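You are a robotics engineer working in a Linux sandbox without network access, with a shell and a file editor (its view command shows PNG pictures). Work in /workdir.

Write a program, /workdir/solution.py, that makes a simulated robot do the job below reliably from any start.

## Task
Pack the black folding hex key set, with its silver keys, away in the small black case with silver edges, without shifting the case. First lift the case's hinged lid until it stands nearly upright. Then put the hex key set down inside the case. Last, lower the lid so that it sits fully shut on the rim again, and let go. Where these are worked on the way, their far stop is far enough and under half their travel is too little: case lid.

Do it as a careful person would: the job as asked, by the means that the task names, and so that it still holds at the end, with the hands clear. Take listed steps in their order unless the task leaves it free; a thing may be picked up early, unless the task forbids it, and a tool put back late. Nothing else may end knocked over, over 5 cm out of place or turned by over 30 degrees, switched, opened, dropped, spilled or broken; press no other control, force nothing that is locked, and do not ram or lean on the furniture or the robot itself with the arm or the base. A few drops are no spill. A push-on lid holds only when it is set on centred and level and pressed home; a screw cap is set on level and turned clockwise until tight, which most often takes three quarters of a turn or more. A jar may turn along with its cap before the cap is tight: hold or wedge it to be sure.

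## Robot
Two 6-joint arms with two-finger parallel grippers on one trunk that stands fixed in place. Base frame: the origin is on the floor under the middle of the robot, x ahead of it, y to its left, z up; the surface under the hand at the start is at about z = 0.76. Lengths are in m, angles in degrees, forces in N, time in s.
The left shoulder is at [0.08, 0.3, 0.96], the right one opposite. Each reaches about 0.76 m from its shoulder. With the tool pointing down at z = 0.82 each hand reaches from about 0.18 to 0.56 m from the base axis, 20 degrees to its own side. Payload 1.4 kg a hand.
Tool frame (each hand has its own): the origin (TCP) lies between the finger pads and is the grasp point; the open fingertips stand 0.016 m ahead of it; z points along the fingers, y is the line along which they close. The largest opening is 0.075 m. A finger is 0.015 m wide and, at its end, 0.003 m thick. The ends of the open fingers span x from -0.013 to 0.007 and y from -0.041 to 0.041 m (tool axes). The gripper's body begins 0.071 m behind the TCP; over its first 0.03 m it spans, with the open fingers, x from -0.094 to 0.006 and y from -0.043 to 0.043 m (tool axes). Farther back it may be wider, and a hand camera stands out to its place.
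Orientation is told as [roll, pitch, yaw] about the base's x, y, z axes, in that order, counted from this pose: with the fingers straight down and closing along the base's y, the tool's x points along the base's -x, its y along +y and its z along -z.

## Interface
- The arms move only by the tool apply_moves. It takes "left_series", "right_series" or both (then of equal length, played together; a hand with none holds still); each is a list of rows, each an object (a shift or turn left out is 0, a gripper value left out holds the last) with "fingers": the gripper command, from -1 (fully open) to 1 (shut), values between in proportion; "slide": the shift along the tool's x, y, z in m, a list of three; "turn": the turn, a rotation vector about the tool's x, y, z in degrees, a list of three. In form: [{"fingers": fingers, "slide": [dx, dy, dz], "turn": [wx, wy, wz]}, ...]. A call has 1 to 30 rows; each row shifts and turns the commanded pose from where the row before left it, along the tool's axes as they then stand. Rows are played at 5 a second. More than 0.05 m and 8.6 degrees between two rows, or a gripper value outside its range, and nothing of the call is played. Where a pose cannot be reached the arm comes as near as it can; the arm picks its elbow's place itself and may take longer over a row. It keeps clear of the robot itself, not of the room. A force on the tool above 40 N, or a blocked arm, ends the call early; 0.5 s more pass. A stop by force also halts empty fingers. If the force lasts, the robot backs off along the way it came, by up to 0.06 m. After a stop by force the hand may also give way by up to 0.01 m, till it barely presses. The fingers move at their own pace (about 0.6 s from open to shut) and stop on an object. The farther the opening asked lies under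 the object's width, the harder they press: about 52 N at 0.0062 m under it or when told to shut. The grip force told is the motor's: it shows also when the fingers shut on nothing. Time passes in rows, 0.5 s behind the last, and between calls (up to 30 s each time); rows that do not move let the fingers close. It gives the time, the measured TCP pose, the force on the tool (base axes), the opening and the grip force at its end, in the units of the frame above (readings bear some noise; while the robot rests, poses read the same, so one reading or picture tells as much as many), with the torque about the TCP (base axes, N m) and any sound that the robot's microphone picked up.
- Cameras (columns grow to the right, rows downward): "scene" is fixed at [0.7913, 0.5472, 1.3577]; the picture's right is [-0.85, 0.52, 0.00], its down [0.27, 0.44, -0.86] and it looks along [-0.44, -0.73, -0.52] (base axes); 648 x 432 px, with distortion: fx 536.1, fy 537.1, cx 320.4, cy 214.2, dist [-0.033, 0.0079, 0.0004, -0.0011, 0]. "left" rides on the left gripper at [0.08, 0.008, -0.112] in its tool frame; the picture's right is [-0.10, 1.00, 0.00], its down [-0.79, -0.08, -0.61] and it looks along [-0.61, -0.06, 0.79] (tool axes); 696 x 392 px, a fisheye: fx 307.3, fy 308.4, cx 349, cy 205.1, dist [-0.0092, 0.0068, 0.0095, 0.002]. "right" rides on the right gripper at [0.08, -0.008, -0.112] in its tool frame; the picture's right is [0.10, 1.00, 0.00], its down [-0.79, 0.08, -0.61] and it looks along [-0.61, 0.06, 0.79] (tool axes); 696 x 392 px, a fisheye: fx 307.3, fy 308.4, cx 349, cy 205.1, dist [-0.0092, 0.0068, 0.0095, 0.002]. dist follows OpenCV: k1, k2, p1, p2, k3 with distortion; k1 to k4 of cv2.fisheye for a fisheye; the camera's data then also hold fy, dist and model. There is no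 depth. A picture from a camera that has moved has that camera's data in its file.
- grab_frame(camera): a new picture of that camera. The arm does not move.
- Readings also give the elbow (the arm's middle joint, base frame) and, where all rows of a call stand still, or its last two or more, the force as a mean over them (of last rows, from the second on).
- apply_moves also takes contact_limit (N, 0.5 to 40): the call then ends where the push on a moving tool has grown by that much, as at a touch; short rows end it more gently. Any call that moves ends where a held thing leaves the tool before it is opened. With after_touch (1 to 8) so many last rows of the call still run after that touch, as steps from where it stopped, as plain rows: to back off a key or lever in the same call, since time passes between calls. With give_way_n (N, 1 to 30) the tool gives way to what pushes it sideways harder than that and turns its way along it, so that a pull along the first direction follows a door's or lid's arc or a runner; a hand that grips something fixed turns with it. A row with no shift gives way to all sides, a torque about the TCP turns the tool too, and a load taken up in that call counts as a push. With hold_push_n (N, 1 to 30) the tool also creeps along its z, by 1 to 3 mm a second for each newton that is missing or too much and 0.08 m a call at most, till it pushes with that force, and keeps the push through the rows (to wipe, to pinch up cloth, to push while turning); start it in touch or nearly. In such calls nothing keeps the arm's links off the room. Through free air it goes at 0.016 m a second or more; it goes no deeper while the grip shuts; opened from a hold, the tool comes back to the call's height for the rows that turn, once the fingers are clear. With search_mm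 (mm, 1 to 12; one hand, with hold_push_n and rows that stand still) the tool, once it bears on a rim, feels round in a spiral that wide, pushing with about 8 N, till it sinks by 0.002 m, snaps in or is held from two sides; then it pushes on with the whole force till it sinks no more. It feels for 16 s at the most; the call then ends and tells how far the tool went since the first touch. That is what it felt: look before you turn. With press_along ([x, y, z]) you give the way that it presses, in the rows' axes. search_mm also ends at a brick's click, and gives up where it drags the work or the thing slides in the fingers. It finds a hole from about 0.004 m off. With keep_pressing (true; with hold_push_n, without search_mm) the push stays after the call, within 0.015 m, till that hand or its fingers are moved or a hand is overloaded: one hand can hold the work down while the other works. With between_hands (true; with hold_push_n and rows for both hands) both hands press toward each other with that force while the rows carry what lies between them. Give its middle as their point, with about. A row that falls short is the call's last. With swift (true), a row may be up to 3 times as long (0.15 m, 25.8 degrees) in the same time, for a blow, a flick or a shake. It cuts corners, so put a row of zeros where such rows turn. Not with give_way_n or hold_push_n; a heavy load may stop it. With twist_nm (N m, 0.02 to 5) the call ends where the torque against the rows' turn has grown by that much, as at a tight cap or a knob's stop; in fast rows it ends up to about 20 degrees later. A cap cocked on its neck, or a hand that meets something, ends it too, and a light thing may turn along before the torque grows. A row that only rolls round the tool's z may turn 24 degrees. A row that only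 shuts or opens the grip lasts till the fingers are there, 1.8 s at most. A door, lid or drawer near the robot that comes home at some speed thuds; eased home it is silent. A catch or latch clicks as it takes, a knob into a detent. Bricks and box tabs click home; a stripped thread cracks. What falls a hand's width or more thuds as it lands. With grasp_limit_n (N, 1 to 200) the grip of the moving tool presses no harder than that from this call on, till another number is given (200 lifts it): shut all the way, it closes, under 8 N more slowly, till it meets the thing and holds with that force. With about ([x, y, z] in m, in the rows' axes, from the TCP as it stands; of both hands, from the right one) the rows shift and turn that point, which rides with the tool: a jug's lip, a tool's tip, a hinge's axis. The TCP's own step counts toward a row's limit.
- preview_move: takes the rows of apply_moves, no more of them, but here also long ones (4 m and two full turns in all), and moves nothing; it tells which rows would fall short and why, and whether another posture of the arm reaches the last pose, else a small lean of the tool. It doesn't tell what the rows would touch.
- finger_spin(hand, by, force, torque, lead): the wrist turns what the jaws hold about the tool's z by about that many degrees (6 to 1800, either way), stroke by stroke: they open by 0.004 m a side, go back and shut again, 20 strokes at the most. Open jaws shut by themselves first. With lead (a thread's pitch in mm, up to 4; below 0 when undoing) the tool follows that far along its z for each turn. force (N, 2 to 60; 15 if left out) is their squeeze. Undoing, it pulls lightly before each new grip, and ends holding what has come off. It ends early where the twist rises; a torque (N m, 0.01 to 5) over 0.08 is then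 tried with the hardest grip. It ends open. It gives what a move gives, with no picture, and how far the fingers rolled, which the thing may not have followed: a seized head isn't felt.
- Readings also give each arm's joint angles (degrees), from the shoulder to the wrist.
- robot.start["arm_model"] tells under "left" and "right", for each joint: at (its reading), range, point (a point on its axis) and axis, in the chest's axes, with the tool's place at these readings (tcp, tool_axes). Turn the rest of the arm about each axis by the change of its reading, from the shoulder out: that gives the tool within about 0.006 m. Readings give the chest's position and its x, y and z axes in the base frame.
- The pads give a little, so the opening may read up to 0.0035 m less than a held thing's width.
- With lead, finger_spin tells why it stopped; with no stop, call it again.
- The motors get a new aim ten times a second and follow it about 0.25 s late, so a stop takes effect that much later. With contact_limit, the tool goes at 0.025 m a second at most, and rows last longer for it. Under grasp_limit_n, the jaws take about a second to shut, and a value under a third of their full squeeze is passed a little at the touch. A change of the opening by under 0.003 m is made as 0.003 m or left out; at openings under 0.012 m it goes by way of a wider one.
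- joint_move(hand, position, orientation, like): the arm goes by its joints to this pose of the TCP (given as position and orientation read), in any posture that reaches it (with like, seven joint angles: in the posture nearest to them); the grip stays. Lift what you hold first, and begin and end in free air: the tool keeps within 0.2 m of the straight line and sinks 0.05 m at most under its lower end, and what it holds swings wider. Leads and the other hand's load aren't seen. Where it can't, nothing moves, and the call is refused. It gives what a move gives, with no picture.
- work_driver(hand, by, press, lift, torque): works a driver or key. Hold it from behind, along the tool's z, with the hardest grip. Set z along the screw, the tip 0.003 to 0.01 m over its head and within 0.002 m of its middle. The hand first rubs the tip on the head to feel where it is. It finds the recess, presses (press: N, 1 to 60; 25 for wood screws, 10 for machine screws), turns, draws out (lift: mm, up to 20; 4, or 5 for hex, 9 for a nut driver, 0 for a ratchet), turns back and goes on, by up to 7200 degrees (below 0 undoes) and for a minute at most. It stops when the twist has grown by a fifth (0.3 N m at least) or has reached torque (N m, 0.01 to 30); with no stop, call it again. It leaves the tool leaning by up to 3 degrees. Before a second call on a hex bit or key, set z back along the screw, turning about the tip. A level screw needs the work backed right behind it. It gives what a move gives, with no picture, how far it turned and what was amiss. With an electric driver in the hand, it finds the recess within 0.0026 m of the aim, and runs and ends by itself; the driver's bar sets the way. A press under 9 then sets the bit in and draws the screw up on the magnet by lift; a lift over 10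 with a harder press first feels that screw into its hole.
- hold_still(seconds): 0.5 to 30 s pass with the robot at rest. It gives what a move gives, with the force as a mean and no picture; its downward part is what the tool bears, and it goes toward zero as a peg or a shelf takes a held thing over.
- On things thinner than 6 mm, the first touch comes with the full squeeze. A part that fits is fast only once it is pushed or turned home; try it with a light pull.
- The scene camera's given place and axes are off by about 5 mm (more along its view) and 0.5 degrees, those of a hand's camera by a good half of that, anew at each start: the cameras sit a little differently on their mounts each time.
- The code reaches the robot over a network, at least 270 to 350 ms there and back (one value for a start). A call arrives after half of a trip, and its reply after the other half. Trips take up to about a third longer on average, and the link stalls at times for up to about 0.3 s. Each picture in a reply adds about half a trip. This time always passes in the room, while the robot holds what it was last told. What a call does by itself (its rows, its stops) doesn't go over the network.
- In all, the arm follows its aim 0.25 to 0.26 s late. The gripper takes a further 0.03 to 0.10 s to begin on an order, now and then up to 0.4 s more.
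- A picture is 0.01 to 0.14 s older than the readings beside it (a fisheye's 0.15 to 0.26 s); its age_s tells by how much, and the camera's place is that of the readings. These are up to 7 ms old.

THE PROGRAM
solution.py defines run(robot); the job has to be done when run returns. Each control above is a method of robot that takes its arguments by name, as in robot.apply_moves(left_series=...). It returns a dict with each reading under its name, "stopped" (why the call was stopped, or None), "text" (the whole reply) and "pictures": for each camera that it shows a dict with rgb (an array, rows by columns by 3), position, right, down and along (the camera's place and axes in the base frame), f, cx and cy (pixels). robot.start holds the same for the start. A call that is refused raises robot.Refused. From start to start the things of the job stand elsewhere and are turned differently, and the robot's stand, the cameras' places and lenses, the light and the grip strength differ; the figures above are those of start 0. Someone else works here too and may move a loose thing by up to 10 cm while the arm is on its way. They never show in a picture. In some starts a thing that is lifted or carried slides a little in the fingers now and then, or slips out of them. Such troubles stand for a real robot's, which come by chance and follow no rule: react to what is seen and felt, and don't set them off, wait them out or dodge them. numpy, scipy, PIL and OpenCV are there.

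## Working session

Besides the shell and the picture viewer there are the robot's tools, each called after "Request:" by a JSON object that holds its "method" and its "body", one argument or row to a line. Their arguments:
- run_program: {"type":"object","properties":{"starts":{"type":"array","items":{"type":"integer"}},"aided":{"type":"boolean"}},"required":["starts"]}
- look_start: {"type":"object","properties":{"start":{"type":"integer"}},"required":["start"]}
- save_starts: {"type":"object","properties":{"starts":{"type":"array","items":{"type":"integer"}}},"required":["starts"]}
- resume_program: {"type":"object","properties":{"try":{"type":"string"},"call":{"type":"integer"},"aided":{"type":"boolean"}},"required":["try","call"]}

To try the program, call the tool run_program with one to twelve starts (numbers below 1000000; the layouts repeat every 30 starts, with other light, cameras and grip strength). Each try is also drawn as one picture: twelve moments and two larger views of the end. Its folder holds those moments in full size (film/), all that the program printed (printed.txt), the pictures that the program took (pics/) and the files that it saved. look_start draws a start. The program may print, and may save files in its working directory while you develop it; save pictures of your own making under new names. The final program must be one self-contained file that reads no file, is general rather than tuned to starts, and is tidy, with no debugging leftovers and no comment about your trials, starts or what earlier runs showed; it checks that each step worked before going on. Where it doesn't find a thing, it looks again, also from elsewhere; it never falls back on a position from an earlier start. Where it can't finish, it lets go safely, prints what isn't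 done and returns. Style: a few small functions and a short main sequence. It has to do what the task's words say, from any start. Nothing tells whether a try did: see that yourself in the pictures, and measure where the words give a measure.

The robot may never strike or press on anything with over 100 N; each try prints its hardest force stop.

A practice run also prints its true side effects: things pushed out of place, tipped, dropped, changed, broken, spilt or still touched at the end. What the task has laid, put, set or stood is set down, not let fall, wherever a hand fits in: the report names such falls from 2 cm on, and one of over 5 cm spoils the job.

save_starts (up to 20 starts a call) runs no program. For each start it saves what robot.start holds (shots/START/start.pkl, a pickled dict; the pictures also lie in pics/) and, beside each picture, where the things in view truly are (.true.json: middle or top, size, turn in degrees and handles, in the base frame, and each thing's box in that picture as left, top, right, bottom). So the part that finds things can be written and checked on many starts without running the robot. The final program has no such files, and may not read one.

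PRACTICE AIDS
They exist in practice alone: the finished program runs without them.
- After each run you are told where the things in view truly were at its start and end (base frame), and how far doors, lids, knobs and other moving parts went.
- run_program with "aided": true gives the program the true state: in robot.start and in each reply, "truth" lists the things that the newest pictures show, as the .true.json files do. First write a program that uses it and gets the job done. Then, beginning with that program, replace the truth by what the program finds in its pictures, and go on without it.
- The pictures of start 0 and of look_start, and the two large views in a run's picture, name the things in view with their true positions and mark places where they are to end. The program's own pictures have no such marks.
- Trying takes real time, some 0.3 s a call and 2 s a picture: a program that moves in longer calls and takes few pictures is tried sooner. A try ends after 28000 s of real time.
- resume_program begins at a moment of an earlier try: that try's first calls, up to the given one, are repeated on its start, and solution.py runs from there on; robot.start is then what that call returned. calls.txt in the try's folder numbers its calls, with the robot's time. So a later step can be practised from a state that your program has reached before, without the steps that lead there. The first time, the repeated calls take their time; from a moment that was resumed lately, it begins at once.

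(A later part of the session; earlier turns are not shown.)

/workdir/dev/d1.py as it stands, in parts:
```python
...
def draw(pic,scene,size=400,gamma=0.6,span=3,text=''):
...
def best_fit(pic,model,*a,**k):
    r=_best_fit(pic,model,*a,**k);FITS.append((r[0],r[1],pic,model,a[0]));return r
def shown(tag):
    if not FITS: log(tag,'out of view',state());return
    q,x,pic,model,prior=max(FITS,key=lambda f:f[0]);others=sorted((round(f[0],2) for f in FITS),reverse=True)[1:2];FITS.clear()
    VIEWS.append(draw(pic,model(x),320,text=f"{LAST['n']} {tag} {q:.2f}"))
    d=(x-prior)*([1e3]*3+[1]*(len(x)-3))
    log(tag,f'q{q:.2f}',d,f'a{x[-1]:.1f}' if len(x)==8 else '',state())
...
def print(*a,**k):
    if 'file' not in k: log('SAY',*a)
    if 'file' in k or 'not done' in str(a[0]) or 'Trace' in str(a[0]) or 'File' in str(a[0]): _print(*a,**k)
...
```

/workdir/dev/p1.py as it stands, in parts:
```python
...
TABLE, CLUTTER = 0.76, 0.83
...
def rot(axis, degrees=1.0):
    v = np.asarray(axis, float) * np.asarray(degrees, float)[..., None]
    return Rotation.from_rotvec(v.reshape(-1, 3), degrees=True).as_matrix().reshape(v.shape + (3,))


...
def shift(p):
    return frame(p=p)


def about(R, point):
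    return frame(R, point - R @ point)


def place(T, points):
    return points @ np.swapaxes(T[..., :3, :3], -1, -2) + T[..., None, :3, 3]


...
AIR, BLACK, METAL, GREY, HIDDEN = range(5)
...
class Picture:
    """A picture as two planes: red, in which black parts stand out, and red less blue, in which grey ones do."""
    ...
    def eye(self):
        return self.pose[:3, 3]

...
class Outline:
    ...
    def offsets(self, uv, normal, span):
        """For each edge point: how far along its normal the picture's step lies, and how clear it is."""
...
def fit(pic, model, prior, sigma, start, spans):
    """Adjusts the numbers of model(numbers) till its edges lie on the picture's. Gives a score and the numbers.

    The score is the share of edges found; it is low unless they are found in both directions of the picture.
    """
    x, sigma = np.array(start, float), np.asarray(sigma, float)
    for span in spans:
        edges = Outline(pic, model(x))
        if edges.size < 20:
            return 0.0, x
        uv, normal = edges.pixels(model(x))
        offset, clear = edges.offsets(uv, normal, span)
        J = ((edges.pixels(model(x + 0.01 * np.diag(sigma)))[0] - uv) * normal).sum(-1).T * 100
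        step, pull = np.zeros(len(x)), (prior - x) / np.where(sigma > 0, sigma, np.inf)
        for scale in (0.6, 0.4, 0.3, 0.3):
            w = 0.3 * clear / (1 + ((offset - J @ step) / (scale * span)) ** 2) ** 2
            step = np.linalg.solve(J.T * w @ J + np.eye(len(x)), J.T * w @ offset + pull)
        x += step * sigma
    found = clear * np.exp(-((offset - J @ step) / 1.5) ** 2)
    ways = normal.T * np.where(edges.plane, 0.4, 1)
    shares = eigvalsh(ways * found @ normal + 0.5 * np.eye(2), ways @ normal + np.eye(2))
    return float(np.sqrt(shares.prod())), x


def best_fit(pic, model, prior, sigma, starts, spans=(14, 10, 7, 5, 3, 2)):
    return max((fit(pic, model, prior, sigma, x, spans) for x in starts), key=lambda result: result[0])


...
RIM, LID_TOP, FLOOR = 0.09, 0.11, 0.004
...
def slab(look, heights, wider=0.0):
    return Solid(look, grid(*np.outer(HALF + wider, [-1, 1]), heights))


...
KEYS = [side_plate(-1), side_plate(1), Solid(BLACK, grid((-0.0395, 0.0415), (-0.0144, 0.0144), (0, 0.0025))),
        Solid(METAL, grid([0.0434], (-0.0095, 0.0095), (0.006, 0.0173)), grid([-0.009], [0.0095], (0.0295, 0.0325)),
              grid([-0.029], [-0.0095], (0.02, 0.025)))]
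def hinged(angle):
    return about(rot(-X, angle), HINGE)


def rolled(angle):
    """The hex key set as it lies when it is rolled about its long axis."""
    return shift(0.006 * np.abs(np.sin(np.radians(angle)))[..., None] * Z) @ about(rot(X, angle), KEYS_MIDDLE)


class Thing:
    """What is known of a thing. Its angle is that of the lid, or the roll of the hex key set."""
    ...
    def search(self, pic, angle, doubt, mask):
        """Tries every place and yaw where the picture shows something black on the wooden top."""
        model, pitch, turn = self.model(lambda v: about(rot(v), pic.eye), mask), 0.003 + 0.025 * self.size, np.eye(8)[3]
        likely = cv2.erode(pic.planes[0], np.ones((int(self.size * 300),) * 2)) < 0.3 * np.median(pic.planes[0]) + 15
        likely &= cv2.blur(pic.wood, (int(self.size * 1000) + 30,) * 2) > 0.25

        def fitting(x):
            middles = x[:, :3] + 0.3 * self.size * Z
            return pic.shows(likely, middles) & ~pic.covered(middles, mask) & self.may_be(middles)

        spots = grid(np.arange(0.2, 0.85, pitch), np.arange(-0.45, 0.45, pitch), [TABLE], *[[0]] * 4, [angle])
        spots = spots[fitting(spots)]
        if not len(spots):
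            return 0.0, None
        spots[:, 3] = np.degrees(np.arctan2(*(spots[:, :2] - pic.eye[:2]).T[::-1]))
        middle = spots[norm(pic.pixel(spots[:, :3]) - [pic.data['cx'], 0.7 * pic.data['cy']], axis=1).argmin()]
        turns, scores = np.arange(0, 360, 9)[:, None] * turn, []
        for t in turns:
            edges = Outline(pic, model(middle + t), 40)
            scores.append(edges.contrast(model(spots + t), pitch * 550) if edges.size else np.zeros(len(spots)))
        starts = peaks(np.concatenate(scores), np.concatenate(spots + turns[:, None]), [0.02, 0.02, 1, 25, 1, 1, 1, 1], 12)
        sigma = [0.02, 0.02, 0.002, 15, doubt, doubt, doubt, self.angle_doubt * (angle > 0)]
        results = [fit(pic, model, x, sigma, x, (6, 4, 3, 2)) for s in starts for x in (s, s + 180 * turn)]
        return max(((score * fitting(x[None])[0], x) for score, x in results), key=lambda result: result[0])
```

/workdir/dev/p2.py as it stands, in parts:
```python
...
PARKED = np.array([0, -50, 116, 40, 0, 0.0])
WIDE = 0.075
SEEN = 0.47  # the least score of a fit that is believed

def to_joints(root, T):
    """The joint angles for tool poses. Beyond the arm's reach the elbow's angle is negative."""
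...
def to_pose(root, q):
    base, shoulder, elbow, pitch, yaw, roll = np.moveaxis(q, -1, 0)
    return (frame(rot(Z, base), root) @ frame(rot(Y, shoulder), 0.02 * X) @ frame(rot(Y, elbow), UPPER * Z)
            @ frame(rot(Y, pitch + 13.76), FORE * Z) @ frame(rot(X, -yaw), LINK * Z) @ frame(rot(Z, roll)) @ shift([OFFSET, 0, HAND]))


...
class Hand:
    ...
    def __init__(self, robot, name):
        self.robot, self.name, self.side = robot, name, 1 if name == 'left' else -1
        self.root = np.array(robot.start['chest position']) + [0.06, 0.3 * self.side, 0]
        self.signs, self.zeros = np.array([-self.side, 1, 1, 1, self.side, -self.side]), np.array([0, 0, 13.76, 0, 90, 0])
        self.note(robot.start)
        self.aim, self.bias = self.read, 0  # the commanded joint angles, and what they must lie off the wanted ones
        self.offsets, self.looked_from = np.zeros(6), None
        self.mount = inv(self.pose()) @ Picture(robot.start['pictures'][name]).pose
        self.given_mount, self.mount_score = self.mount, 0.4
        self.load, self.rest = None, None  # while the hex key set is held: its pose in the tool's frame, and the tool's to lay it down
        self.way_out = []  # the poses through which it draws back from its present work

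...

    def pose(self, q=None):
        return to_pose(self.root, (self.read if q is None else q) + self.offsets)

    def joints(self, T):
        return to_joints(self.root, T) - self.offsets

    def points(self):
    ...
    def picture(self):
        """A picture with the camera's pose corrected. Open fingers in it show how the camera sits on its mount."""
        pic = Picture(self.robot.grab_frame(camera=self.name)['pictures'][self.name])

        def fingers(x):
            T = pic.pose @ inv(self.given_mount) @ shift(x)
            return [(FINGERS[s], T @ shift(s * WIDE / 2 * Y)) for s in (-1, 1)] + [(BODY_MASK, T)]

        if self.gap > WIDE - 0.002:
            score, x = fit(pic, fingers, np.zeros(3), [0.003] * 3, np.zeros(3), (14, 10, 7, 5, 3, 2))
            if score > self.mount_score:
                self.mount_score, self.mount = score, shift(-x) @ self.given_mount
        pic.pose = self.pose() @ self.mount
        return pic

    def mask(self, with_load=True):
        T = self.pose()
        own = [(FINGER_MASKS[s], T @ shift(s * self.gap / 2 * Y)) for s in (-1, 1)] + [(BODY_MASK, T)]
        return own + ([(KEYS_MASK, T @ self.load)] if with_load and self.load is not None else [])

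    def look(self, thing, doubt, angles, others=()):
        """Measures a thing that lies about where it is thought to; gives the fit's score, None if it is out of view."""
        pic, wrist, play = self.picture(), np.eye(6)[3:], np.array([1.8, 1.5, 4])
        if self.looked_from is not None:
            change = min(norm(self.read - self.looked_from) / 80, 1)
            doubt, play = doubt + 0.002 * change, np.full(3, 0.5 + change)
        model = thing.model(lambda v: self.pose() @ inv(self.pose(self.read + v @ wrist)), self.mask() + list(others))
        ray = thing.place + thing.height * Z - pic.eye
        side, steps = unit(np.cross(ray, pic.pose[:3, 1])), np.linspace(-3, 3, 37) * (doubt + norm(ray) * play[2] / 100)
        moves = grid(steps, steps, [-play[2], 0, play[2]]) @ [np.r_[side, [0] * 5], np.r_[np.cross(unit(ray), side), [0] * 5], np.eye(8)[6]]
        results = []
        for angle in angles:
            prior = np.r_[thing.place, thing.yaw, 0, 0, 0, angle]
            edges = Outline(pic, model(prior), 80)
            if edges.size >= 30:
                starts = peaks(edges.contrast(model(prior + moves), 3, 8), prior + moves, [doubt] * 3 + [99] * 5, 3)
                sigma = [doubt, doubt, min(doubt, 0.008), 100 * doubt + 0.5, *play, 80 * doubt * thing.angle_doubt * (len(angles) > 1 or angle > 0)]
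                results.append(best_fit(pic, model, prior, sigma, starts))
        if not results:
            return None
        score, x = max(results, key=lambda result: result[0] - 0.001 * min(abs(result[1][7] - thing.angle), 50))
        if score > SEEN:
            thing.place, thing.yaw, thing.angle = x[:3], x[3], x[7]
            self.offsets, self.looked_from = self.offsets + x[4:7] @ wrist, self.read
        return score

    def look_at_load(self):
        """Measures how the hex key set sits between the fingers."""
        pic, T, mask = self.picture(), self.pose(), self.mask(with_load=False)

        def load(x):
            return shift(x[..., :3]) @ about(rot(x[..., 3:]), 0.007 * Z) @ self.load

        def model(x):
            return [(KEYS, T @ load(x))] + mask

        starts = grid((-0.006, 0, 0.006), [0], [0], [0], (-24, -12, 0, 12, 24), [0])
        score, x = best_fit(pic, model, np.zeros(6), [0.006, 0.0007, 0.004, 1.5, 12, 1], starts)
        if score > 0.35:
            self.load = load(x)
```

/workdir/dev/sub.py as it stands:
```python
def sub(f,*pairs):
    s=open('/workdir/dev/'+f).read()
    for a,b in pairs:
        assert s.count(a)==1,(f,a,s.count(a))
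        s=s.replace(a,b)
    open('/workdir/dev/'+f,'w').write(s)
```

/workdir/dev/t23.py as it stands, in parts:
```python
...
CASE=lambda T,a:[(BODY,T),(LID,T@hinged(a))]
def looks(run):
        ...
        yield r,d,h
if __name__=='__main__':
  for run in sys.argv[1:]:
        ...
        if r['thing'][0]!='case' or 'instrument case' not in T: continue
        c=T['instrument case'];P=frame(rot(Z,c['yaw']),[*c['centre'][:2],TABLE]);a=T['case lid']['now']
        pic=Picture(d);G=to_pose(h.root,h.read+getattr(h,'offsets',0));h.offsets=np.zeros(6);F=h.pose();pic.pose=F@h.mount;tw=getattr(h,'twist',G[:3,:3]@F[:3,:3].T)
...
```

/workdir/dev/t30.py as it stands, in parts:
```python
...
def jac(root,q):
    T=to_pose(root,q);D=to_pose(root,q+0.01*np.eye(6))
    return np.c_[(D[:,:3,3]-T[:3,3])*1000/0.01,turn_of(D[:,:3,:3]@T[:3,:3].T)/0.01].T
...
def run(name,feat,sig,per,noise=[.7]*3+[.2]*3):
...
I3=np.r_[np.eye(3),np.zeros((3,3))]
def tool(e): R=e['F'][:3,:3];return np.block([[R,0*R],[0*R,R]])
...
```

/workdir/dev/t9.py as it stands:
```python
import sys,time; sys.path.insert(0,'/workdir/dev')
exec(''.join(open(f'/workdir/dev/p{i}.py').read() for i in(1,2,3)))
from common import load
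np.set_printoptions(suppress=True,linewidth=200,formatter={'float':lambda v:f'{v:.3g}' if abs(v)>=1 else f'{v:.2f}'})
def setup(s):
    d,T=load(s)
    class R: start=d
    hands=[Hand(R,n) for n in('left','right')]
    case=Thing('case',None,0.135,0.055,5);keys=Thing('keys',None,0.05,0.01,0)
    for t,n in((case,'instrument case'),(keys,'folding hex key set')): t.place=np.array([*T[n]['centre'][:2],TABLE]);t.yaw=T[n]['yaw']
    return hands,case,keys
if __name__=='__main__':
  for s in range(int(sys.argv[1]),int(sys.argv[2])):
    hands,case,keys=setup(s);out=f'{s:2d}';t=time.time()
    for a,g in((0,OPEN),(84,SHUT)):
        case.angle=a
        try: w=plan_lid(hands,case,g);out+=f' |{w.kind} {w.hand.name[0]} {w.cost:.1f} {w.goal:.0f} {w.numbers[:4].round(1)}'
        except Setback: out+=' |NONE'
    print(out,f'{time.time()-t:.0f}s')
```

```bash
cd /workdir/dev; export OMP_NUM_THREADS=1 OPENBLAS_NUM_THREADS=1; cat > t31.py <<'E'
# smoothed true tool poses -> ref.pkl
from t30 import *
np.set_printoptions(formatter={'float':lambda v:f'{v:.1f}'})
home=np.array([0,26.6,93-13.76,60.1,0,0])
def H(e): J=jac(e['root'],home);J[3:]=0;return J
run('C',lambda J,g,e:(np.c_[(J-H(e))[:,3:4],I3],np.c_[(J-H(e))[:,3:],I3]),[3,3,3,3],[3,2,4,3,3,2])
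run('C+',lambda J,g,e:(np.c_[(J-H(e))[:,1:4],I3],np.c_[(J-H(e))[:,3:],I3]),[3,3,3,3,3,3],[3,2,4,3,3,2])
run('C+ noz',lambda J,g,e:(np.c_[(J-H(e))[:,1:4],I3],np.c_[(J-H(e))[:,3:],I3]),[3,3,3,3,3,3],[3,2,4,3,3,.1])
feat=lambda J,g,e:(np.c_[J,tool(e),I3,J*np.tanh(g/0.01)],np.c_[J-H(e),I3])
G,P,c=run('C4 +glob',feat,[1]*6+[3]*3+[1]*3+[3]*3+[1]*6,[.5,.7,.7,3,2,4,2,2,2])
ref={};N=np.diag([1.]*3+[.25]*3)**2
for (t,S),p in zip(sets,P):
    for e in S:
        a,b=feat(e['J'],e['g'],e);pred=a@G+b@p;m=pred+N@inv(e['C']+N)@(e['m']-pred)
        ref[t[:-1].rstrip('/'),e['n']]=(shift(m[:3]/1e3)@about(rot(m[3:]),e['F'][:3,3])@e['F'],e['P'],e['m']-pred)
    print(t,p)
pickle.dump(ref,open('ref.pkl','wb'))
E
python3 t31.py
```

```text
C            cost 1431 med 7.3 glob [1.5 -2.3 -0.4 -0.8] 
      per sd [2.1 1.1 3.5 2.0 1.8 1.1]
C+           cost 1341 med 7.4 glob [0.9 -0.8 1.7 -1.3 -0.2 1.2] 
      per sd [2.1 1.0 3.4 1.9 1.9 1.2]
C+ noz       cost 1384 med 7.8 glob [0.7 -0.7 1.6 -1.5 -0.2 0.5] 
      per sd [2.1 1.1 3.5 1.9 2.0 0.0]
C4 +glob     cost 1262 med 5.4 glob [-0.0 0.4 -0.4 1.2 -0.1 -0.0 -0.1 0.3 -0.2 -0.1 -0.1 -0.1 0.6 0.3 2.6 0.0 0.4 -0.4 0.1 0.1 -0.0] 
      per sd [0.3 0.3 0.4 2.2 1.1 3.4 1.6 1.3 1.3]
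017_start0/l [-0.2 -0.2 0.3 1.2 1.4 2.9 -0.7 2.6 0.1]
017_start25l [-0.1 0.3 -0.2 3.6 -0.8 1.4 -1.3 0.6 1.3]
017_start25r [-0.1 0.3 -0.0 4.3 -0.2 -2.6 -2.9 -2.3 0.2]
017_start29l [-0.1 0.6 -0.2 2.6 0.1 0.1 -1.1 -0.8 -1.3]
017_start29r [0.1 -0.4 0.6 1.1 -1.1 -3.3 1.1 -0.2 -2.3]
017_start9/r [-0.3 -0.0 0.2 -2.0 0.0 -1.1 1.0 -0.2 -0.6]
018_start20l [-0.3 -0.3 0.0 -0.5 1.0 -5.1 3.1 -0.2 -0.2]
018_start20r [0.2 0.2 0.6 -1.6 0.4 7.0 2.2 0.7 0.8]
018_start28l [0.7 0.3 -0.7 1.4 -2.0 -0.3 -0.5 1.1 1.5]
018_start28r [-0.3 -0.5 0.1 1.1 -0.0 -4.5 -1.7 -1.2 -1.5]
018_start6/l [0.4 0.2 -0.1 -0.6 -0.6 0.8 0.2 1.2 -1.9]
018_start6/r [0.3 -0.6 0.2 -0.6 -1.2 -2.9 1.4 0.2 -1.5]
018_start9/r [-0.2 -0.1 0.7 -2.5 -0.3 -0.7 0.5 -0.3 0.0]
019_start20l [-0.1 0.2 0.3 -1.5 1.1 -5.2 2.5 0.5 -0.0]
019_start20r [0.0 0.0 0.2 -1.1 0.3 6.9 -0.7 1.1 -0.5]
019_start23l [-0.5 0.5 -0.1 -0.4 2.0 1.9 0.8 1.0 3.2]
019_start23r [0.1 -0.1 -0.2 -0.9 -1.8 4.2 -2.0 -1.2 0.6]
019_start25l [0.1 0.6 -0.7 3.3 -0.9 0.9 -1.3 1.8 0.5]
019_start25r [0.2 0.1 0.0 5.1 -0.6 -2.3 -1.8 -2.9 1.0]
019_start8/l [-0.0 -0.0 -0.4 -0.8 2.1 0.8 1.4 -1.4 1.9]
```

```bash
cd /workdir/dev; export OMP_NUM_THREADS=1 OPENBLAS_NUM_THREADS=1; cat > /tmp/ed.py <<'E'
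from sub import sub
sub('p1.py',
('''    """Adjusts the numbers of model(numbers) till its edges lie on the picture's. Gives a score and the numbers.
''','''    """Adjusts the numbers of model(numbers) till its edges lie on the picture's. Gives a score, the numbers and the doubt left in them.
'''),
("            return 0.0, x\n        uv","            return 0.0, x, sigma\n        uv"),
("    return float(np.sqrt(shares.prod())), x\n","    return float(np.sqrt(shares.prod())), x, sigma * np.sqrt(np.diag(inv(J.T * w @ J + np.eye(len(x)))))\n"),
("for score, x in results), key","for score, x, _ in results), key"))
sub('p2.py',
("""        self.offsets, self.looked_from = np.zeros(6), None
""","""        self.home = self.looked_from = self.read
        self.offsets, self.play_left = SAG, np.array([2.2, 1.5, 4])
"""),
("WIDE = 0.075\n","SAG = np.array([0, 0.7, -0.7, 1.6, 0, 0])\nWIDE = 0.075\n"),
("""    def pose(self, q=None):
        return to_pose(self.root, (self.read if q is None else q) + self.offsets)

    def joints(self, T):
        return to_joints(self.root, T) - self.offsets
""","""    def foot(self, offsets):
        \"\"\"The arm's root as it goes with these offsets: in the home posture the tool's place is read rightly.\"\"\"
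        return self.root + (to_pose(self.root, self.home) - to_pose(self.root, self.home + offsets))[..., :3, 3]

    def pose(self, q=None, more=0):
        return to_pose(self.foot(self.offsets + more), (self.read if q is None else q) + self.offsets + more)

    def joints(self, T):
        return to_joints(self.foot(self.offsets), T) - self.offsets
"""),
("""        self.mount = inv(self.pose()) @""","""        self.mount = inv(to_pose(self.root, self.read)) @"""),
("""        pic, wrist, play = self.picture(), np.eye(6)[3:], np.array([1.8, 1.5, 4])
        if self.looked_from is not None:
            change = min(norm(self.read - self.looked_from) / 80, 1)
            doubt, play = doubt + 0.002 * change, np.full(3, 0.5 + change)
        model = thing.model(lambda v: self.pose() @ inv(self.pose(self.read + v @ wrist)), self.mask() + list(others))
""","""        pic, wrist, change = self.picture(), np.eye(6)[3:], min(norm(self.read - self.looked_from) / 80, 1)
        doubt, play = doubt + 0.002 * change, np.hypot(self.play_left, P0 + P1 * change)
        model = thing.model(lambda v: self.pose() @ inv(self.pose(more=v @ wrist)), self.mask() + list(others))
"""),
("prior = np.r_[thing.place, thing.yaw, 0, 0, 0, angle]","prior = np.r_[thing.place[:2], TABLE, thing.yaw, 0, 0, 0, angle]"),
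("min(doubt, 0.008)","PZ"),
("        score, x = max(results,","        score, x, left = max(results,"),
("            self.offsets, self.looked_from = self.offsets + x[4:7] @ wrist, self.read","            self.offsets, self.play_left, self.looked_from = self.offsets + x[4:7] @ wrist, left[4:7], self.read"),
("score, x = fit(pic, fingers","score, x, _ = fit(pic, fingers"),
("score, x = best_fit(pic, model, np.zeros(6)","score, x, _ = best_fit(pic, model, np.zeros(6)"),
("SEEN = 0.47","P0, P1, PZ = 0.15, 0.3, 0.002\nSEEN = 0.47"))
E
python3 /tmp/ed.py 2>&1 || (cp /tmp/ed.py ed_tmp.py; python3 ed_tmp.py; rm ed_tmp.py)
grep -n "mount" p2.py | head; grep -n "pose()" old/019/p2.py | head -3
```

```text
Traceback (most recent call last):
  File "/tmp/ed.py", line 1, in <module>
    from sub import sub
ModuleNotFoundError: No module named 'sub'
78:    """One arm. It keeps what its camera has shown of its errors: the camera's mount and the wrist joints' offsets."""
88:        self.mount = inv(to_pose(self.root, self.read)) @ Picture(robot.start['pictures'][name]).pose
89:        self.given_mount, self.mount_score = self.mount, 0.4
163:        """A picture with the camera's pose corrected. Open fingers in it show how the camera sits on its mount."""
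167:            T = pic.pose @ inv(self.given_mount) @ shift(x)
172:            if score > self.mount_score:
173:                self.mount_score, self.mount = score, shift(-x) @ self.given_mount
174:        pic.pose = self.pose() @ self.mount
85:        self.mount = inv(self.pose()) @ Picture(robot.start['pictures'][name]).pose
148:            now = self.pose()
152:            if norm((T - self.pose())[:3, 3]) < 0.0017:
```

```bash
cd /workdir/dev; export OMP_NUM_THREADS=1 OPENBLAS_NUM_THREADS=1; cat > t27.py <<'E'
# replay the looks of runs with the present look(); errors against ref.pkl
import t23,t9
from t23 import *
np.set_printoptions(formatter={'float':lambda v:f'{v:.1f}'})
REF=pickle.load(open('ref.pkl','rb'))
def replay(run):
    things={'case':Thing('case',CASE,0.135,0.055,5),'hex key set':Thing('hex key set',lambda T,a:[(KEYS,T@rolled(a))],0.05,0.01,0)}
    hands={};after={};out=[];name=run.split('/')[-1]
    for r,d,h0 in looks(run):
        h=hands.setdefault(h0.name,h0)
        if h is h0: h.home=h.looked_from=np.array([0,26.6,79.24,60.1,0,0]);h.offsets,h.play_left=SAG,np.array([2.2,1.5,4])
        for k in('read','gap','load','mount'): setattr(h,k,getattr(h0,k))
        def picture(d=d,h=h):
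            p=Picture(d);p.pose=h.pose()@h.mount;return p
        h.picture=picture
        n,p,y,a=r['thing'];t=things[n]
        if n not in after or norm(after[n][0]-p)>1e-9: t.place,t.yaw=p,y
        if n not in after or after[n][2]!=a: t.angle=a
        if h.load is not None and 'case lid' in r['truth']: t.angle=r['truth']['case lid']['now']-2
        after[n]=r['after'];c=things['case']
        others=[] if n=='case' else [([slab(HIDDEN,(0,RIM),0.004)],c.pose),([slab(HIDDEN,(RIM,LID_TOP),0.004)],c.pose@hinged(c.angle))]
        ref=REF.get((name[:11],r['n'])) if n=='case' else None
        def err(): return None if ref is None else 1e3*(place(inv(t.pose)@h.pose(),0.013*Z)[0]-place(inv(ref[1])@ref[0],0.013*Z)[0])
        before=err()
        s=h.look(t,r['doubt'],r['angles'] if len(r['angles'])>1 and h.load is None else [t.angle],others)
        da=t.angle-r['truth']['case lid']['now'] if n=='case' and 'case lid' in r['truth'] else 0
        out.append((r['n'],h.name[0],n[:4],r['doubt'],h.load is not None,r['score'],s,err(),da,before,h.offsets[3:].copy()))
    return out
if __name__=='__main__':
  for a in sys.argv[2:]:
    if '=' in a: exec(a,vars(t9))
  for run in sorted(glob.glob('../runs/01[789]*')):
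    o=replay(run);pickle.dump(o,open(f'/tmp/rep{sys.argv[1]}_{run[8:]}.pkl','wb'))
E
cat > t28.py <<'E'
import pickle,glob,sys,numpy as np
np.set_printoptions(formatter={'float':lambda v:f'{v:.1f}'})
A=[];N=np.linalg.norm
for f in sorted(glob.glob(f'/tmp/rep{sys.argv[1]}_*.pkl')):
    for o in pickle.load(open(f,'rb')):
        n,h,t,d,ld,was,s,err,da,bef,off=o;A.append(o)
        if len(sys.argv)>2 and s is not None and (s<0.55 or abs(da)>4 or (err is not None and d<0.01 and (N(err)>4 or N(bef)>9))): print(f[9:21],n,h,t,d,'L'*ld,f'{was or 0:.2f}>{s:.2f}',bef,err,f'{da:.0f}',off)
for name,m in(('near',lambda o:o[3]<0.01 and not o[4]),('nearL',lambda o:o[3]<0.01 and o[4]),('far',lambda o:o[3]>0.01)):
  for th in('case','hex '):
    S=[o for o in A if m(o) and o[6] is not None and o[2]==th]
    if S: print(name,th,len(S),'was %.3f now %.3f'%(np.mean([o[5] or 0 for o in S]),np.mean([o[6] for o in S])),*([np.percentile([N(o[k]) for o in S if o[k] is not None],[50,90,100]) for k in(9,7)] if th=='case' else []))
E
rm -f /tmp/rep*; (time python3 t27.py a) 2>&1 | tail -5 & python3 t27.py b P0=0.3 P1=0.5 PZ=0.003; wait; python3 t28.py a v; python3 t28.py b
```

```text
real	4m32.021s
user	4m20.158s
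sys	0m8.664s
_017_start0. 97 r hex  0.012  0.29>0.26 None None 0 [-3.9 -0.4 2.0]
_017_start0. 101 r hex  0.012  0.40>0.31 None None 0 [-3.9 -0.4 2.0]
_017_start0. 105 r hex  0.012  0.41>0.41 None None 0 [-3.9 -0.4 2.0]
_017_start0. 109 r hex  0.012  0.30>0.33 None None 0 [-3.9 -0.4 2.0]
_017_start0. 113 r hex  0.012  0.39>0.35 None None 0 [-3.9 -0.4 2.0]
_017_start0. 117 r hex  0.012  0.20>0.20 None None 0 [-3.9 -0.4 2.0]
_017_start0. 121 r hex  0.012  0.40>0.37 None None 0 [-3.9 -0.4 2.0]
_017_start25 20 r case 0.003  0.70>0.51 [2.9 -5.9 -7.6] [3.9 -6.5 -5.3] 0 [8.1 -0.3 -0.7]
_017_start25 22 r case 0.003  0.72>0.53 [4.7 -6.2 -6.4] [6.6 -7.2 -5.8] 0 [7.7 -0.4 -0.7]
_017_start25 78 r case 0.003  0.55>0.63 [5.1 -9.8 -3.8] [2.7 -2.8 -0.1] -3 [6.4 -0.5 -1.5]
_017_start25 142 l hex  0.012  0.00>0.00 None None 0 [4.2 -1.0 2.5]
_017_start25 146 l hex  0.012  0.00>0.00 None None 0 [4.2 -1.0 2.5]
_017_start25 160 l hex  0.012  0.00>0.00 None None 0 [4.2 -1.0 2.5]
_017_start9. 81 l case 0.003 L 0.68>0.53 None None -0 [-0.3 -0.6 -4.9]
_018_start20 11 l case 0.003  0.63>0.61 [6.0 -7.1 0.1] [-0.1 -0.9 -0.4] 0 [0.5 0.2 -4.7]
_018_start20 13 l case 0.003  0.75>0.52 [1.2 -2.1 -1.7] [-0.4 -1.0 -0.3] 0 [0.4 0.2 -4.6]
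_018_start20 52 r case 0.003  0.17>0.75 [-0.4 -0.9 9.8] [-0.5 -0.9 -1.0] -1 [-0.2 0.7 7.6]
_018_start20 194 l case 0.012 L 0.53>0.61 [-2.0 -1.7 -0.4] [4.0 -5.6 -1.0] -4 [0.6 1.2 -4.8]
_018_start20 206 l case 0.012 L 0.00>0.00 [-0.5 -4.0 -0.2] [-0.5 -4.0 -0.2] -2 [0.4 1.3 -4.7]
_018_start28 33 l case 0.012  0.94>0.94 [1.7 4.2 -1.1] [-1.2 -1.5 -2.3] 10 [2.1 -0.8 -1.2]
_018_start28 127 r case 0.003 L 0.34>0.85 [6.1 -0.2 0.7] [6.3 -0.2 -0.1] -1 [1.7 -0.2 -4.4]
_018_start28 137 r case 0.003 L 0.32>0.61 [1.3 1.1 -3.5] [8.9 -0.7 -0.9] -2 [1.5 -0.3 -4.3]
_018_start28 141 r case 0.003 L 0.52>0.69 [11.0 -1.0 3.4] [2.2 -1.0 -1.7] -2 [1.7 -0.0 -4.4]
_018_start9. 124 r hex  0.003  0.65>0.52 None None 0 [-0.9 -0.1 -0.7]
_019_start20 11 l case 0.003  0.74>0.76 [4.1 -8.0 -2.1] [-1.6 -3.5 -2.0] 0 [0.6 0.3 -4.7]
_019_start23 36 l case 0.012  0.77>0.74 [-3.9 4.3 -2.7] [0.3 2.4 -1.0] 21 [0.4 1.0 2.4]
_019_start25 13 r case 0.003  0.09>0.00 None None 0 [13.9 0.6 -0.6]
_019_start25 118 l case 0.012 L 0.67>0.52 [8.9 11.5 -9.1] [-6.9 -6.8 -4.5] 1 [4.3 -0.6 0.7]
_019_start25 125 l case 0.003 L 0.41>0.47 [-9.4 -16.2 5.8] [1.3 -3.8 3.4] -2 [4.3 -0.9 0.2]
_019_start25 130 l case 0.012 L 0.69>0.14 [5.6 39.4 -20.3] [5.6 39.4 -20.3] -2 [4.3 -0.9 0.2]
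_019_start25 137 l case 0.003 L 0.15>0.27 [5.4 11.1 0.1] [5.4 11.1 0.1] -2 [4.3 -0.9 0.2]
_019_start25 140 l case 0.012 L 0.27>0.20 [72.1 54.8 -1.0] [72.1 54.8 -1.0] -2 [4.3 -0.9 0.2]
_019_start25 152 l case 0.003 L 0.40>0.86 [9.2 6.0 -7.0] [-0.0 -0.9 -1.5] -1 [5.0 -0.2 0.6]
_019_start8. 13 l case 0.003  0.61>0.58 [0.3 -6.5 -0.4] [-2.1 -3.6 2.0] 0 [-0.7 0.6 1.5]
_019_start8. 113 r case 0.012 L 0.84>0.85 None None 5 [-3.6 -1.0 -2.9]
_019_start8. 137 l hex  0.003  0.47>0.47 None None 0 [-0.2 1.4 0.7]
_019_start8. 234 l hex  0.003  0.60>0.46 None None 0 [-0.2 1.5 1.0]
_019_start8. 237 l hex  0.003  0.43>0.48 None None 0 [-0.2 1.4 1.1]
near case 80 was 0.691 now 0.741 [2.9 7.3 11.7] [1.2 2.8 11.3]
near hex  44 was 0.649 now 0.675
nearL case 26 was 0.563 now 0.705 [3.6 12.4 19.6] [1.8 6.3 12.4]
far case 106 was 0.780 now 0.779 [4.5 15.2 90.6] [1.8 4.5 90.6]
far hex  34 was 0.594 now 0.573
near case 80 was 0.691 now 0.753 [2.7 7.1 11.3] [1.1 2.5 8.6]
near hex  44 was 0.649 now 0.670
nearL case 26 was 0.563 now 0.728 [4.2 12.3 15.7] [1.9 3.2 13.4]
far case 106 was 0.780 now 0.790 [4.7 14.9 92.2] [1.9 4.6 92.2]
far hex  35 was 0.577 now 0.566
```

```bash
cd /workdir/dev; cat > t32.py <<'E'
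import pickle,glob,sys,numpy as np
np.set_printoptions(formatter={'float':lambda v:f'{v:.1f}'})
for f in sorted(glob.glob(f'/tmp/rep{sys.argv[1]}_*.pkl')):
    O=pickle.load(open(f,'rb'))
    for hand in 'lr':
        S=[o for o in O if o[1]==hand and o[6]]
        if S: print(f[10:21],hand,' '.join(f"{o[2][0]}{o[10][0]:.1f}" for o in S[:22]))
E
python3 t32.py b; python3 t28.py b v | grep -v "hex  0.012" | head -40
```

```text
017_start0. l c3.3 c2.6 c2.4 c2.4 c2.6 c1.9 c1.8 c1.7
017_start0. r h-2.7 h-2.7 h-3.0 c-4.4 c-4.5 c-4.7 h-4.7 h-4.7 h-4.7 h-4.7 h-4.7 h-4.7 h-4.7
017_start25 l c4.3 c4.4 h4.2 h4.4 h4.2 c4.6 c4.7 c4.4 h4.6
017_start25 r c11.7 c9.1 c8.1 c7.7 c7.3 c7.9 c7.0 c6.0 c5.7 c5.5
017_start29 l c4.4 c4.5 c4.4 c4.2
017_start29 r c2.5 c2.4 c2.3 c2.6 c2.3 c2.3 c2.2 c2.0 h2.2 h2.4 h2.5 c2.7 c2.8 c3.0
017_start9. l h-0.5 h-0.6 h-0.8 c-0.4 c0.2 c0.5
017_start9. r c-0.8 c-1.0 c-1.0 c-1.1 c-1.4 c-1.2 c-1.2 c-1.3 c-0.3 c-0.1 c0.1 c-0.4
018_start20 l c0.4 c0.4 c0.3 c0.4 c0.6 c0.1 c0.0 c1.1 c1.0 c0.7 c0.5 c1.1 h0.9 h1.0 h1.0 c0.9 c0.6 c0.5 c0.5 c0.5 c0.4 c0.1
018_start20 r c0.5 c0.4 c-0.9 c-0.1 c0.5 c0.4 c0.4 c0.4 c0.4 c0.4 c0.4 c0.6 c0.4 c0.3 c0.5
018_start28 l c2.4 c2.4 c2.2 c2.3 h1.8 h1.4 h1.5 h1.6 c1.7 c1.0 c1.0 c1.1 c1.9
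018_start28 r c1.7 c1.9 c1.8 c2.0 c1.8 h1.6 h1.6 h1.5 c1.6 c2.0 c1.7 c1.7 c1.8 c1.3 c1.6
018_start6. l c0.8 c0.8 c0.7 c0.8 c0.9 c0.8 c0.8 c0.4
018_start6. r h-0.3 h-1.1 h-1.3 c-0.7 c-0.8 c-0.8 c-0.7 c-0.4 c-0.4 c-0.2
018_start9. l h-0.4 h-0.6 h-0.6
018_start9. r c-1.0 c-1.1 c-1.1 c-0.7 c-0.6 c-0.9 c-1.0 c-0.2 h-0.2 h0.0 h-0.1 h-0.3 h-0.5 h-0.7 c-0.9 c-0.9 c-0.9 c-1.0 c-1.0 c-1.1 c-0.9
019_start20 l c0.6 c0.5 c0.4 c0.5 c0.3 c0.2 c0.2
019_start20 r c1.2 c0.8 c0.8 c0.3 h0.1 h0.3 h0.2 c-0.0 c0.3 c0.5
019_start23 l c1.3 c0.8 c0.7 c0.2 h-0.0 h-0.3 h-0.3 c-0.2 c0.6 c0.7 c0.7 c0.5 c1.0
019_start23 r c0.4 c0.3 c0.2 c0.1 c-0.4
019_start25 l c3.1 c3.5 c3.7 c3.7 c3.4 c3.6 c3.9 c4.1 h4.2 h4.4 h4.4 c5.2 c3.2 c4.0 c4.0 c4.0 c4.0 c5.5 c5.2 c5.4
019_start25 r c12.4 c12.4 c6.7 c6.6 c6.4 c6.1 c6.3 c6.3 c6.3 c6.3
019_start8. l c0.1 c-0.6 c-0.8 c-0.7 c-0.3 c-0.2 c-0.3 c0.4 h0.3 h0.4 h0.1 h0.1 h0.1 h0.1 h-0.1 h-0.0 h0.2 h0.3 h0.3 h0.3 c-0.2 c-0.3
019_start8. r h-3.3 h-3.2 h-2.9 c-3.4
_017_start25 20 r case 0.003  0.70>0.59 [2.1 -4.4 -7.2] [2.7 -4.3 -3.8] 0 [7.7 -0.6 -1.1]
_017_start25 22 r case 0.003  0.72>0.59 [3.3 -4.0 -4.9] [5.5 -5.1 -4.2] 0 [7.3 -0.8 -1.2]
_018_start20 11 l case 0.003  0.63>0.66 [6.0 -7.0 0.2] [-0.5 -1.7 -0.7] 0 [0.4 0.2 -4.8]
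_018_start20 13 l case 0.003  0.75>0.52 [0.9 -2.9 -2.0] [-0.6 -1.3 -0.3] 0 [0.3 0.3 -4.7]
_018_start20 31 l case 0.012  0.91>0.95 [-0.7 1.3 0.2] [-1.2 -0.4 -1.9] 4 [0.4 0.7 -4.8]
_018_start20 52 r case 0.003  0.17>0.75 [0.0 0.1 11.3] [-0.5 -0.8 -0.9] -1 [-0.1 0.6 7.5]
_018_start20 194 l case 0.012 L 0.53>0.61 [-2.3 -2.7 -0.0] [3.7 -5.7 -1.1] -4 [0.9 1.5 -5.3]
_018_start20 206 l case 0.012 L 0.00>0.00 [-0.3 -3.4 -0.3] [-0.3 -3.4 -0.3] -2 [0.6 1.6 -4.9]
_018_start20 216 l case 0.012 L 0.33>0.31 [1.3 6.8 -1.3] [1.3 6.8 -1.3] -2 [0.5 1.5 -5.0]
_018_start28 45 r case 0.003  0.67>0.75 [-4.5 0.3 -2.3] [-5.7 1.6 -1.7] 0 [1.8 -0.4 -4.2]
_018_start9. 124 r hex  0.003  0.65>0.54 None None 0 [-0.5 0.4 -0.8]
_018_start9. 126 r hex  0.003  0.66>0.54 None None 0 [-0.7 0.3 -0.9]
_019_start20 11 l case 0.003  0.74>0.75 [4.0 -8.0 -2.1] [-1.7 -3.8 -2.1] 0 [0.5 0.3 -4.7]
_019_start23 36 l case 0.012  0.77>0.77 [-3.9 3.7 -2.4] [-0.3 3.6 1.8] 12 [0.2 1.2 2.4]
_019_start25 13 r case 0.003  0.09>0.37 None None 0 [12.4 0.8 -1.5]
_019_start25 125 l case 0.003 L 0.41>0.62 [1.9 -8.2 13.2] [1.3 -2.9 0.1] -2 [4.0 -0.8 0.9]
_019_start25 130 l case 0.012 L 0.69>0.35 [6.3 41.2 -23.5] [6.3 41.2 -23.5] -2 [4.0 -0.8 0.9]
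_019_start25 137 l case 0.003 L 0.15>0.24 [5.3 11.9 -3.2] [5.3 11.9 -3.2] -2 [4.0 -0.8 0.9]
_019_start25 140 l case 0.012 L 0.27>0.22 [72.7 56.6 -4.3] [72.7 56.6 -4.3] -2 [4.0 -0.8 0.9]
_019_start25 152 l case 0.003 L 0.40>0.87 [8.2 4.5 -7.9] [-0.1 -0.8 -1.3] -1 [5.2 -0.4 1.0]
_019_start8. 13 l case 0.003  0.61>0.61 [-0.3 -7.1 -0.6] [-2.4 -4.9 2.3] 0 [-0.6 0.7 1.4]
_019_start8. 80 l hex  0.003  0.59>0.49 None None 0 [0.1 1.3 0.7]
_019_start8. 137 l hex  0.003  0.47>0.46 None None 0 [0.1 1.3 0.6]
_019_start8. 180 l hex  0.003  0.54>0.47 None None 0 [0.3 0.9 0.9]
_019_start8. 234 l hex  0.003  0.60>0.46 None None 0 [-0.2 1.2 0.9]
_019_start8. 237 l hex  0.003  0.43>0.45 None None 0 [-0.2 1.2 0.9]
near case 80 was 0.691 now 0.753 [2.7 7.1 11.3] [1.1 2.5 8.6]
near hex  44 was 0.649 now 0.670
nearL case 26 was 0.563 now 0.728 [4.2 12.3 15.7] [1.9 3.2 13.4]
far case 106 was 0.780 now 0.790 [4.7 14.9 92.2] [1.9 4.6 92.2]
far hex  35 was 0.577 now 0.566
```

```bash
cd /workdir/dev; grep -n "^\[3[0-9]\]" ../runs/019_start23/log.txt | cut -c1-170; sed -n 1,14p ../runs/019_start25/log.txt | cut -c1-170; cat t29.py
```

```text
29:[30]   move [-0.7 -0.3 -2.8] 19.5 [9.0 -3.7 -1.6] lid 44 case [-2.0 3.5 0.0] y-1 hex [36.1 106.9 10.0] y-17 t0
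30:[31] l grip 0.034 {} -> 0.0343 lid 44 case [-2.0 3.5 0.0] y-1 hex [36.1 106.9 10.0] y-17 t0
31:[32]   move [5.9 2.9 17.8] 34.3 [7.0 -3.1 0.1] lid 44 case [-2.0 3.5 0.0] y-1 hex [36.1 106.9 10.0] y-17 t0
32:[35] l travel [-31.0 46.0 51.0 22.0 26.0 4.0] [-0.2 -0.9 0.3 -0.3 -0.2 -0.0]
33:[36] l case 12 q0.77 [-3.5 -1.6 -4.9 0.3 -0.5 0.1 0.1 0.9] a55.9 lid 44 case [-2.0 3.5 0.0] y-1 hex [36.1 106.9 10.0] y-17 t0
34:[36] plan lift right 0.8 86.0 [44.9 -4.7 -82.0 0.1 -1.0 -0.1]
35:[36] r grip 0.075 {} -> 0.0749 lid 44 case [-2.0 3.5 0.0] y-1 hex [36.1 106.9 10.0] y-17 t0
36:[38] r travel [25.0 51.0 45.0 24.0 20.0 -83.0] [0.0 -0.7 0.9 -0.2 -0.6 0.3]
37:[39] r case 12 q0.78 [-1.2 -4.7 5.0 1.3 0.9 -0.9 3.1 -11.2] a43.8 lid 44 case [-2.0 3.5 0.0] y-1 hex [36.1 106.9 10.0] y-17 t0
38:[39] plan lift right 1.0 86.0 [42.8 -4.3 -85.5 -0.1 -1.0 -0.1]
39:[39] r grip 0.075 {} -> 0.0749 lid 44 case [-2.0 3.5 0.0] y-1 hex [36.1 106.9 10.0] y-17 t0
[2] r travel [0.0 -50.0 116.0 40.0 0.0 0.0] [0.5 0.0 -0.9 0.9 -0.5 0.0]
[3] search case 0 q0.96 [648.3 28.5 759.7 448.9 0.1 0.0 0.0 0.0]
[3] r travel [0.0 -50.0 116.0 40.0 0.0 0.0] [0.5 0.0 -0.9 0.9 -0.5 0.0]
[4] search hex key set 0 q0.91 [502.4 -38.6 759.9 212.8 0.1 0.0 0.0 0.0]
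[4] r travel [0.0 -50.0 116.0 40.0 0.0 0.0] [0.5 0.0 -0.9 0.9 -0.5 0.0]
[5] plan pinch right 2.0 47.300000000000004 [1.5 -60.0 0.0 0.0 1.0 0.0]
[5] r grip 0.075 {} -> 0.0752 lid -0 case [0.0 0.0 0.0] y0 hex [-69.6 145.8 10.0] y124 t0
[6] r travel [34.0 51.0 36.0 40.0 -12.0 15.0] [-0.0 -0.3 1.4 -1.2 0.4 -0.3]
[7] r case 12 q0.78 [4.2 1.7 33.1 0.6 5.4 -1.0 -5.1 0.0] a0.0 lid -0 case [0.0 0.0 0.0] y0 hex [-69.6 145.8 10.0] y124 t0
[8] r grip 0.034 {} -> 0.034 lid -0 case [0.0 0.0 0.0] y0 hex [-69.6 145.8 10.0] y124 t0
[11] r travel [31.0 57.0 36.0 7.0 -27.0 19.0] [0.2 -0.7 0.2 -0.4 0.3 -0.1]
[12]   move [-0.7 1.4 -0.3] 34.0 [-13.7 -6.9 0.2] lid -0 case [0.0 0.0 0.0] y0 hex [-69.6 145.8 10.0] y124 t0
[13] r case 3 q0.09 [-1.4 -2.7 -2.1 0.0 -0.8 0.3 0.3 0.0] a0.0 lid -0 case [0.0 0.0 0.0] y0 hex [-69.6 145.8 10.0] y124 t0
[13] SAY opening the lid: the case was not clearly seen from close by
import t27,t23,t9
from t27 import *
src=open('d1.py').read();exec(src[src.index('def draw'):src.index('def sheet')])
ims=[];FITS=[];old=t9.best_fit
def bf(pic,model,*a,**k):
    r=old(pic,model,*a,**k);FITS.append((r,pic,model,a[0]));return r
t9.best_fit=bf
for a in sys.argv[1:]:
    run,ns=a.split(':');ns=list(map(int,ns.split(',')));recs=[r['n'] for r in pickle.load(open(f'../runs/{run}/looks.pkl','rb'))];k=[0]
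    ol=Hand.look
    def look(h,*a,**kw):
        FITS.clear();s=ol(h,*a,**kw);n=recs[k[0]];k[0]+=1
        if n in ns and FITS:
            (q,x),pic,model,prior=max(FITS,key=lambda f:f[0][0]);ims.append(draw(pic,model(x),480,text=f'{run[9:]}:{n} {q:.2f}'));print(run,n,f'{q:.2f}',(x-prior)*([1e3]*3+[1]*5),h.offsets[3:],h.read.round())
        if n>=max(ns): raise StopIteration
        return s
    Hand.look=look
    try: replay('../runs/'+run)
    except (StopIteration,RuntimeError): pass
    Hand.look=ol
while len(ims)%4: ims.append(ims[0]*0)
cv2.imwrite('../viz/a.png',np.vstack([np.hstack(ims[i:i+4]) for i in range(0,len(ims),4)]))
```

```bash
cd /workdir/dev; export OMP_NUM_THREADS=1 OPENBLAS_NUM_THREADS=1; sed -i 's/(q,x),pic/(q,x,_),pic/' t29.py; python3 t29.py 019_start25:7 017_start25:8,7,9,6 019_start23:36 018_start28:33
```

```text
019_start25 7 0.77 [5.0 -18.2 5.1 -0.1 12.3 0.6 -0.6 0.0] [13.9 0.6 -0.6] [34.0 51.0 38.0 39.0 -12.0 15.0]
017_start25 6 0.75 [4.9 -18.3 4.9 -0.1 11.8 0.8 -0.6 0.0] [13.4 0.8 -0.6] [34.0 51.0 38.0 39.0 -12.0 17.0]
019_start23 36 0.74 [-3.7 -3.0 -0.2 -0.0 -0.2 0.6 0.1 -4.7] [0.4 1.0 2.4] [-31.0 46.0 51.0 22.0 26.0 4.0]
018_start28 33 0.94 [-2.3 6.0 -0.1 -0.3 0.0 -0.4 -0.1 -0.7] [2.1 -0.8 -1.2] [-21.0 41.0 49.0 34.0 -10.0 19.0]
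```

View /workdir/viz/a.png

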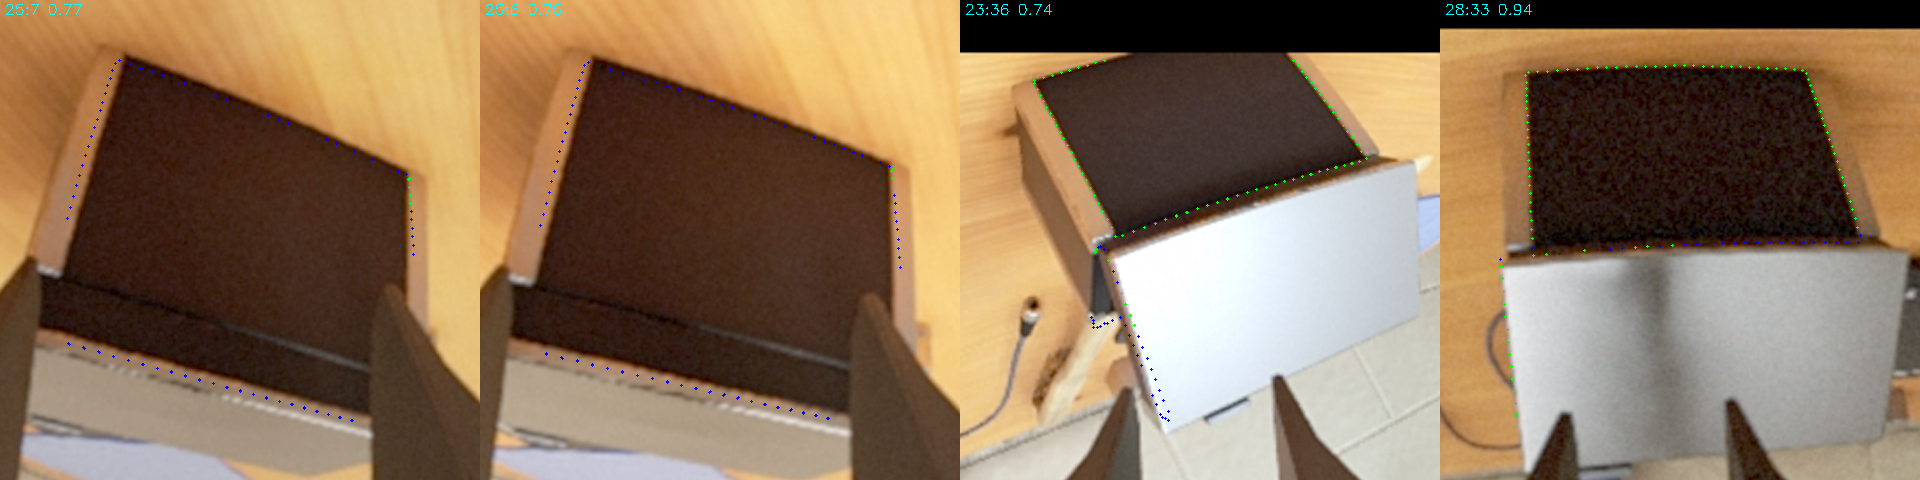

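```bash
cd /workdir/dev; export OMP_NUM_THREADS=1 OPENBLAS_NUM_THREADS=1; python3 - <<'E'
from sub import sub
sub('t29.py',("r=old(pic,model,*a,**k);FITS.append((r,pic,model,a[0]))","r=old(pic,model,*a,**k);FITS.append((r,pic,model(r[1]),a[0]))"),("draw(pic,model(x),480","draw(pic,model,600"))
sub('d1.py',("FITS.append((r[0],r[1],pic,model,a[0]))","FITS.append((r[0],r[1],pic,model(r[1]),a[0]))"),("draw(pic,model(x),320,text=f\"{LAST['n']} {tag}","draw(pic,model,320,text=f\"{LAST['n']} {tag}"))
E
sed -i 's/len(ims)%4/len(ims)%3/; s/ims\[i:i+4\]) for i in range(0,len(ims),4)/ims[i:i+3]) for i in range(0,len(ims),3)/' t29.py
python3 t29.py 019_start25:7,13 017_start25:20; python3 - <<'E'
import pickle,numpy as np
np.set_printoptions(suppress=True,precision=1)
for e in pickle.load(open('/workdir/runs/019_start25/errs.pkl','rb'))[:4]: print(e['n'],e['score'],e['x']*([1e3]*3+[1]*5))
R=pickle.load(open('/workdir/dev/ref.pkl','rb'));print([(k,v[2]) for k,v in R.items() if k[0]=='019_start25'][-8:])
E
```

```text
019_start25 7 0.77 [5.0 -18.2 5.1 -0.1 12.3 0.6 -0.6 0.0] [13.9 0.6 -0.6] [34.0 51.0 38.0 39.0 -12.0 15.0]
019_start25 13 0.00 [-9.1 -3.4 -13.5 0.0 0.0 0.0 0.0 0.0] [13.9 0.6 -0.6] [31.0 58.0 36.0 5.0 -27.0 19.0]
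017_start25 20 0.51 [-1.1 0.3 -4.3 -0.5 -0.6 0.1 -0.2 0.0] [8.1 -0.3 -0.7] [30.0 58.0 36.0 13.0 -23.0 21.0]
7 0.1756178413858031 [  1.6  -5.4 -37.3  -5.3   2.8  -0.9  -0.   -0. ]
17 0.9274888557849782 [  2.3 -13.6 -22.6  -5.2   2.4   1.6  -0.   -0. ]
21 0.797925032025092 [  0.5  -9.2 -18.5  -5.9   0.6  -0.4   0.    0. ]
23 0.7669484804078192 [ -2.5  -9.3 -18.5  -5.9   0.5  -1.2   0.    0. ]
[(('019_start25', 17), array([-2. , -1.4, -2.5,  0.4, -2.1,  0.4])), (('019_start25', 21), array([-7.8,  0. ,  6.5, -0.7, -4.4, -2.3])), (('019_start25', 23), array([-9.3, -0.1,  5.7, -0.4, -4.4, -2.3])), (('019_start25', 43), array([-0.3,  0.4,  2.4, -0.3,  0.1, -0.7])), (('019_start25', 171), array([-4.3,  1. , -3.1,  0.1, -1.3,  0.1])), (('019_start25', 175), array([ 1.5, -0.8,  1.6, -0.4,  0.5,  0.5])), (('019_start25', 177), array([ 4. ,  0. , -0.5, -0.6,  0.6,  0.3])), (('019_start25', 202), array([-1.3,  0.4, -2.4,  0. , -0.1,  0.4]))]
```

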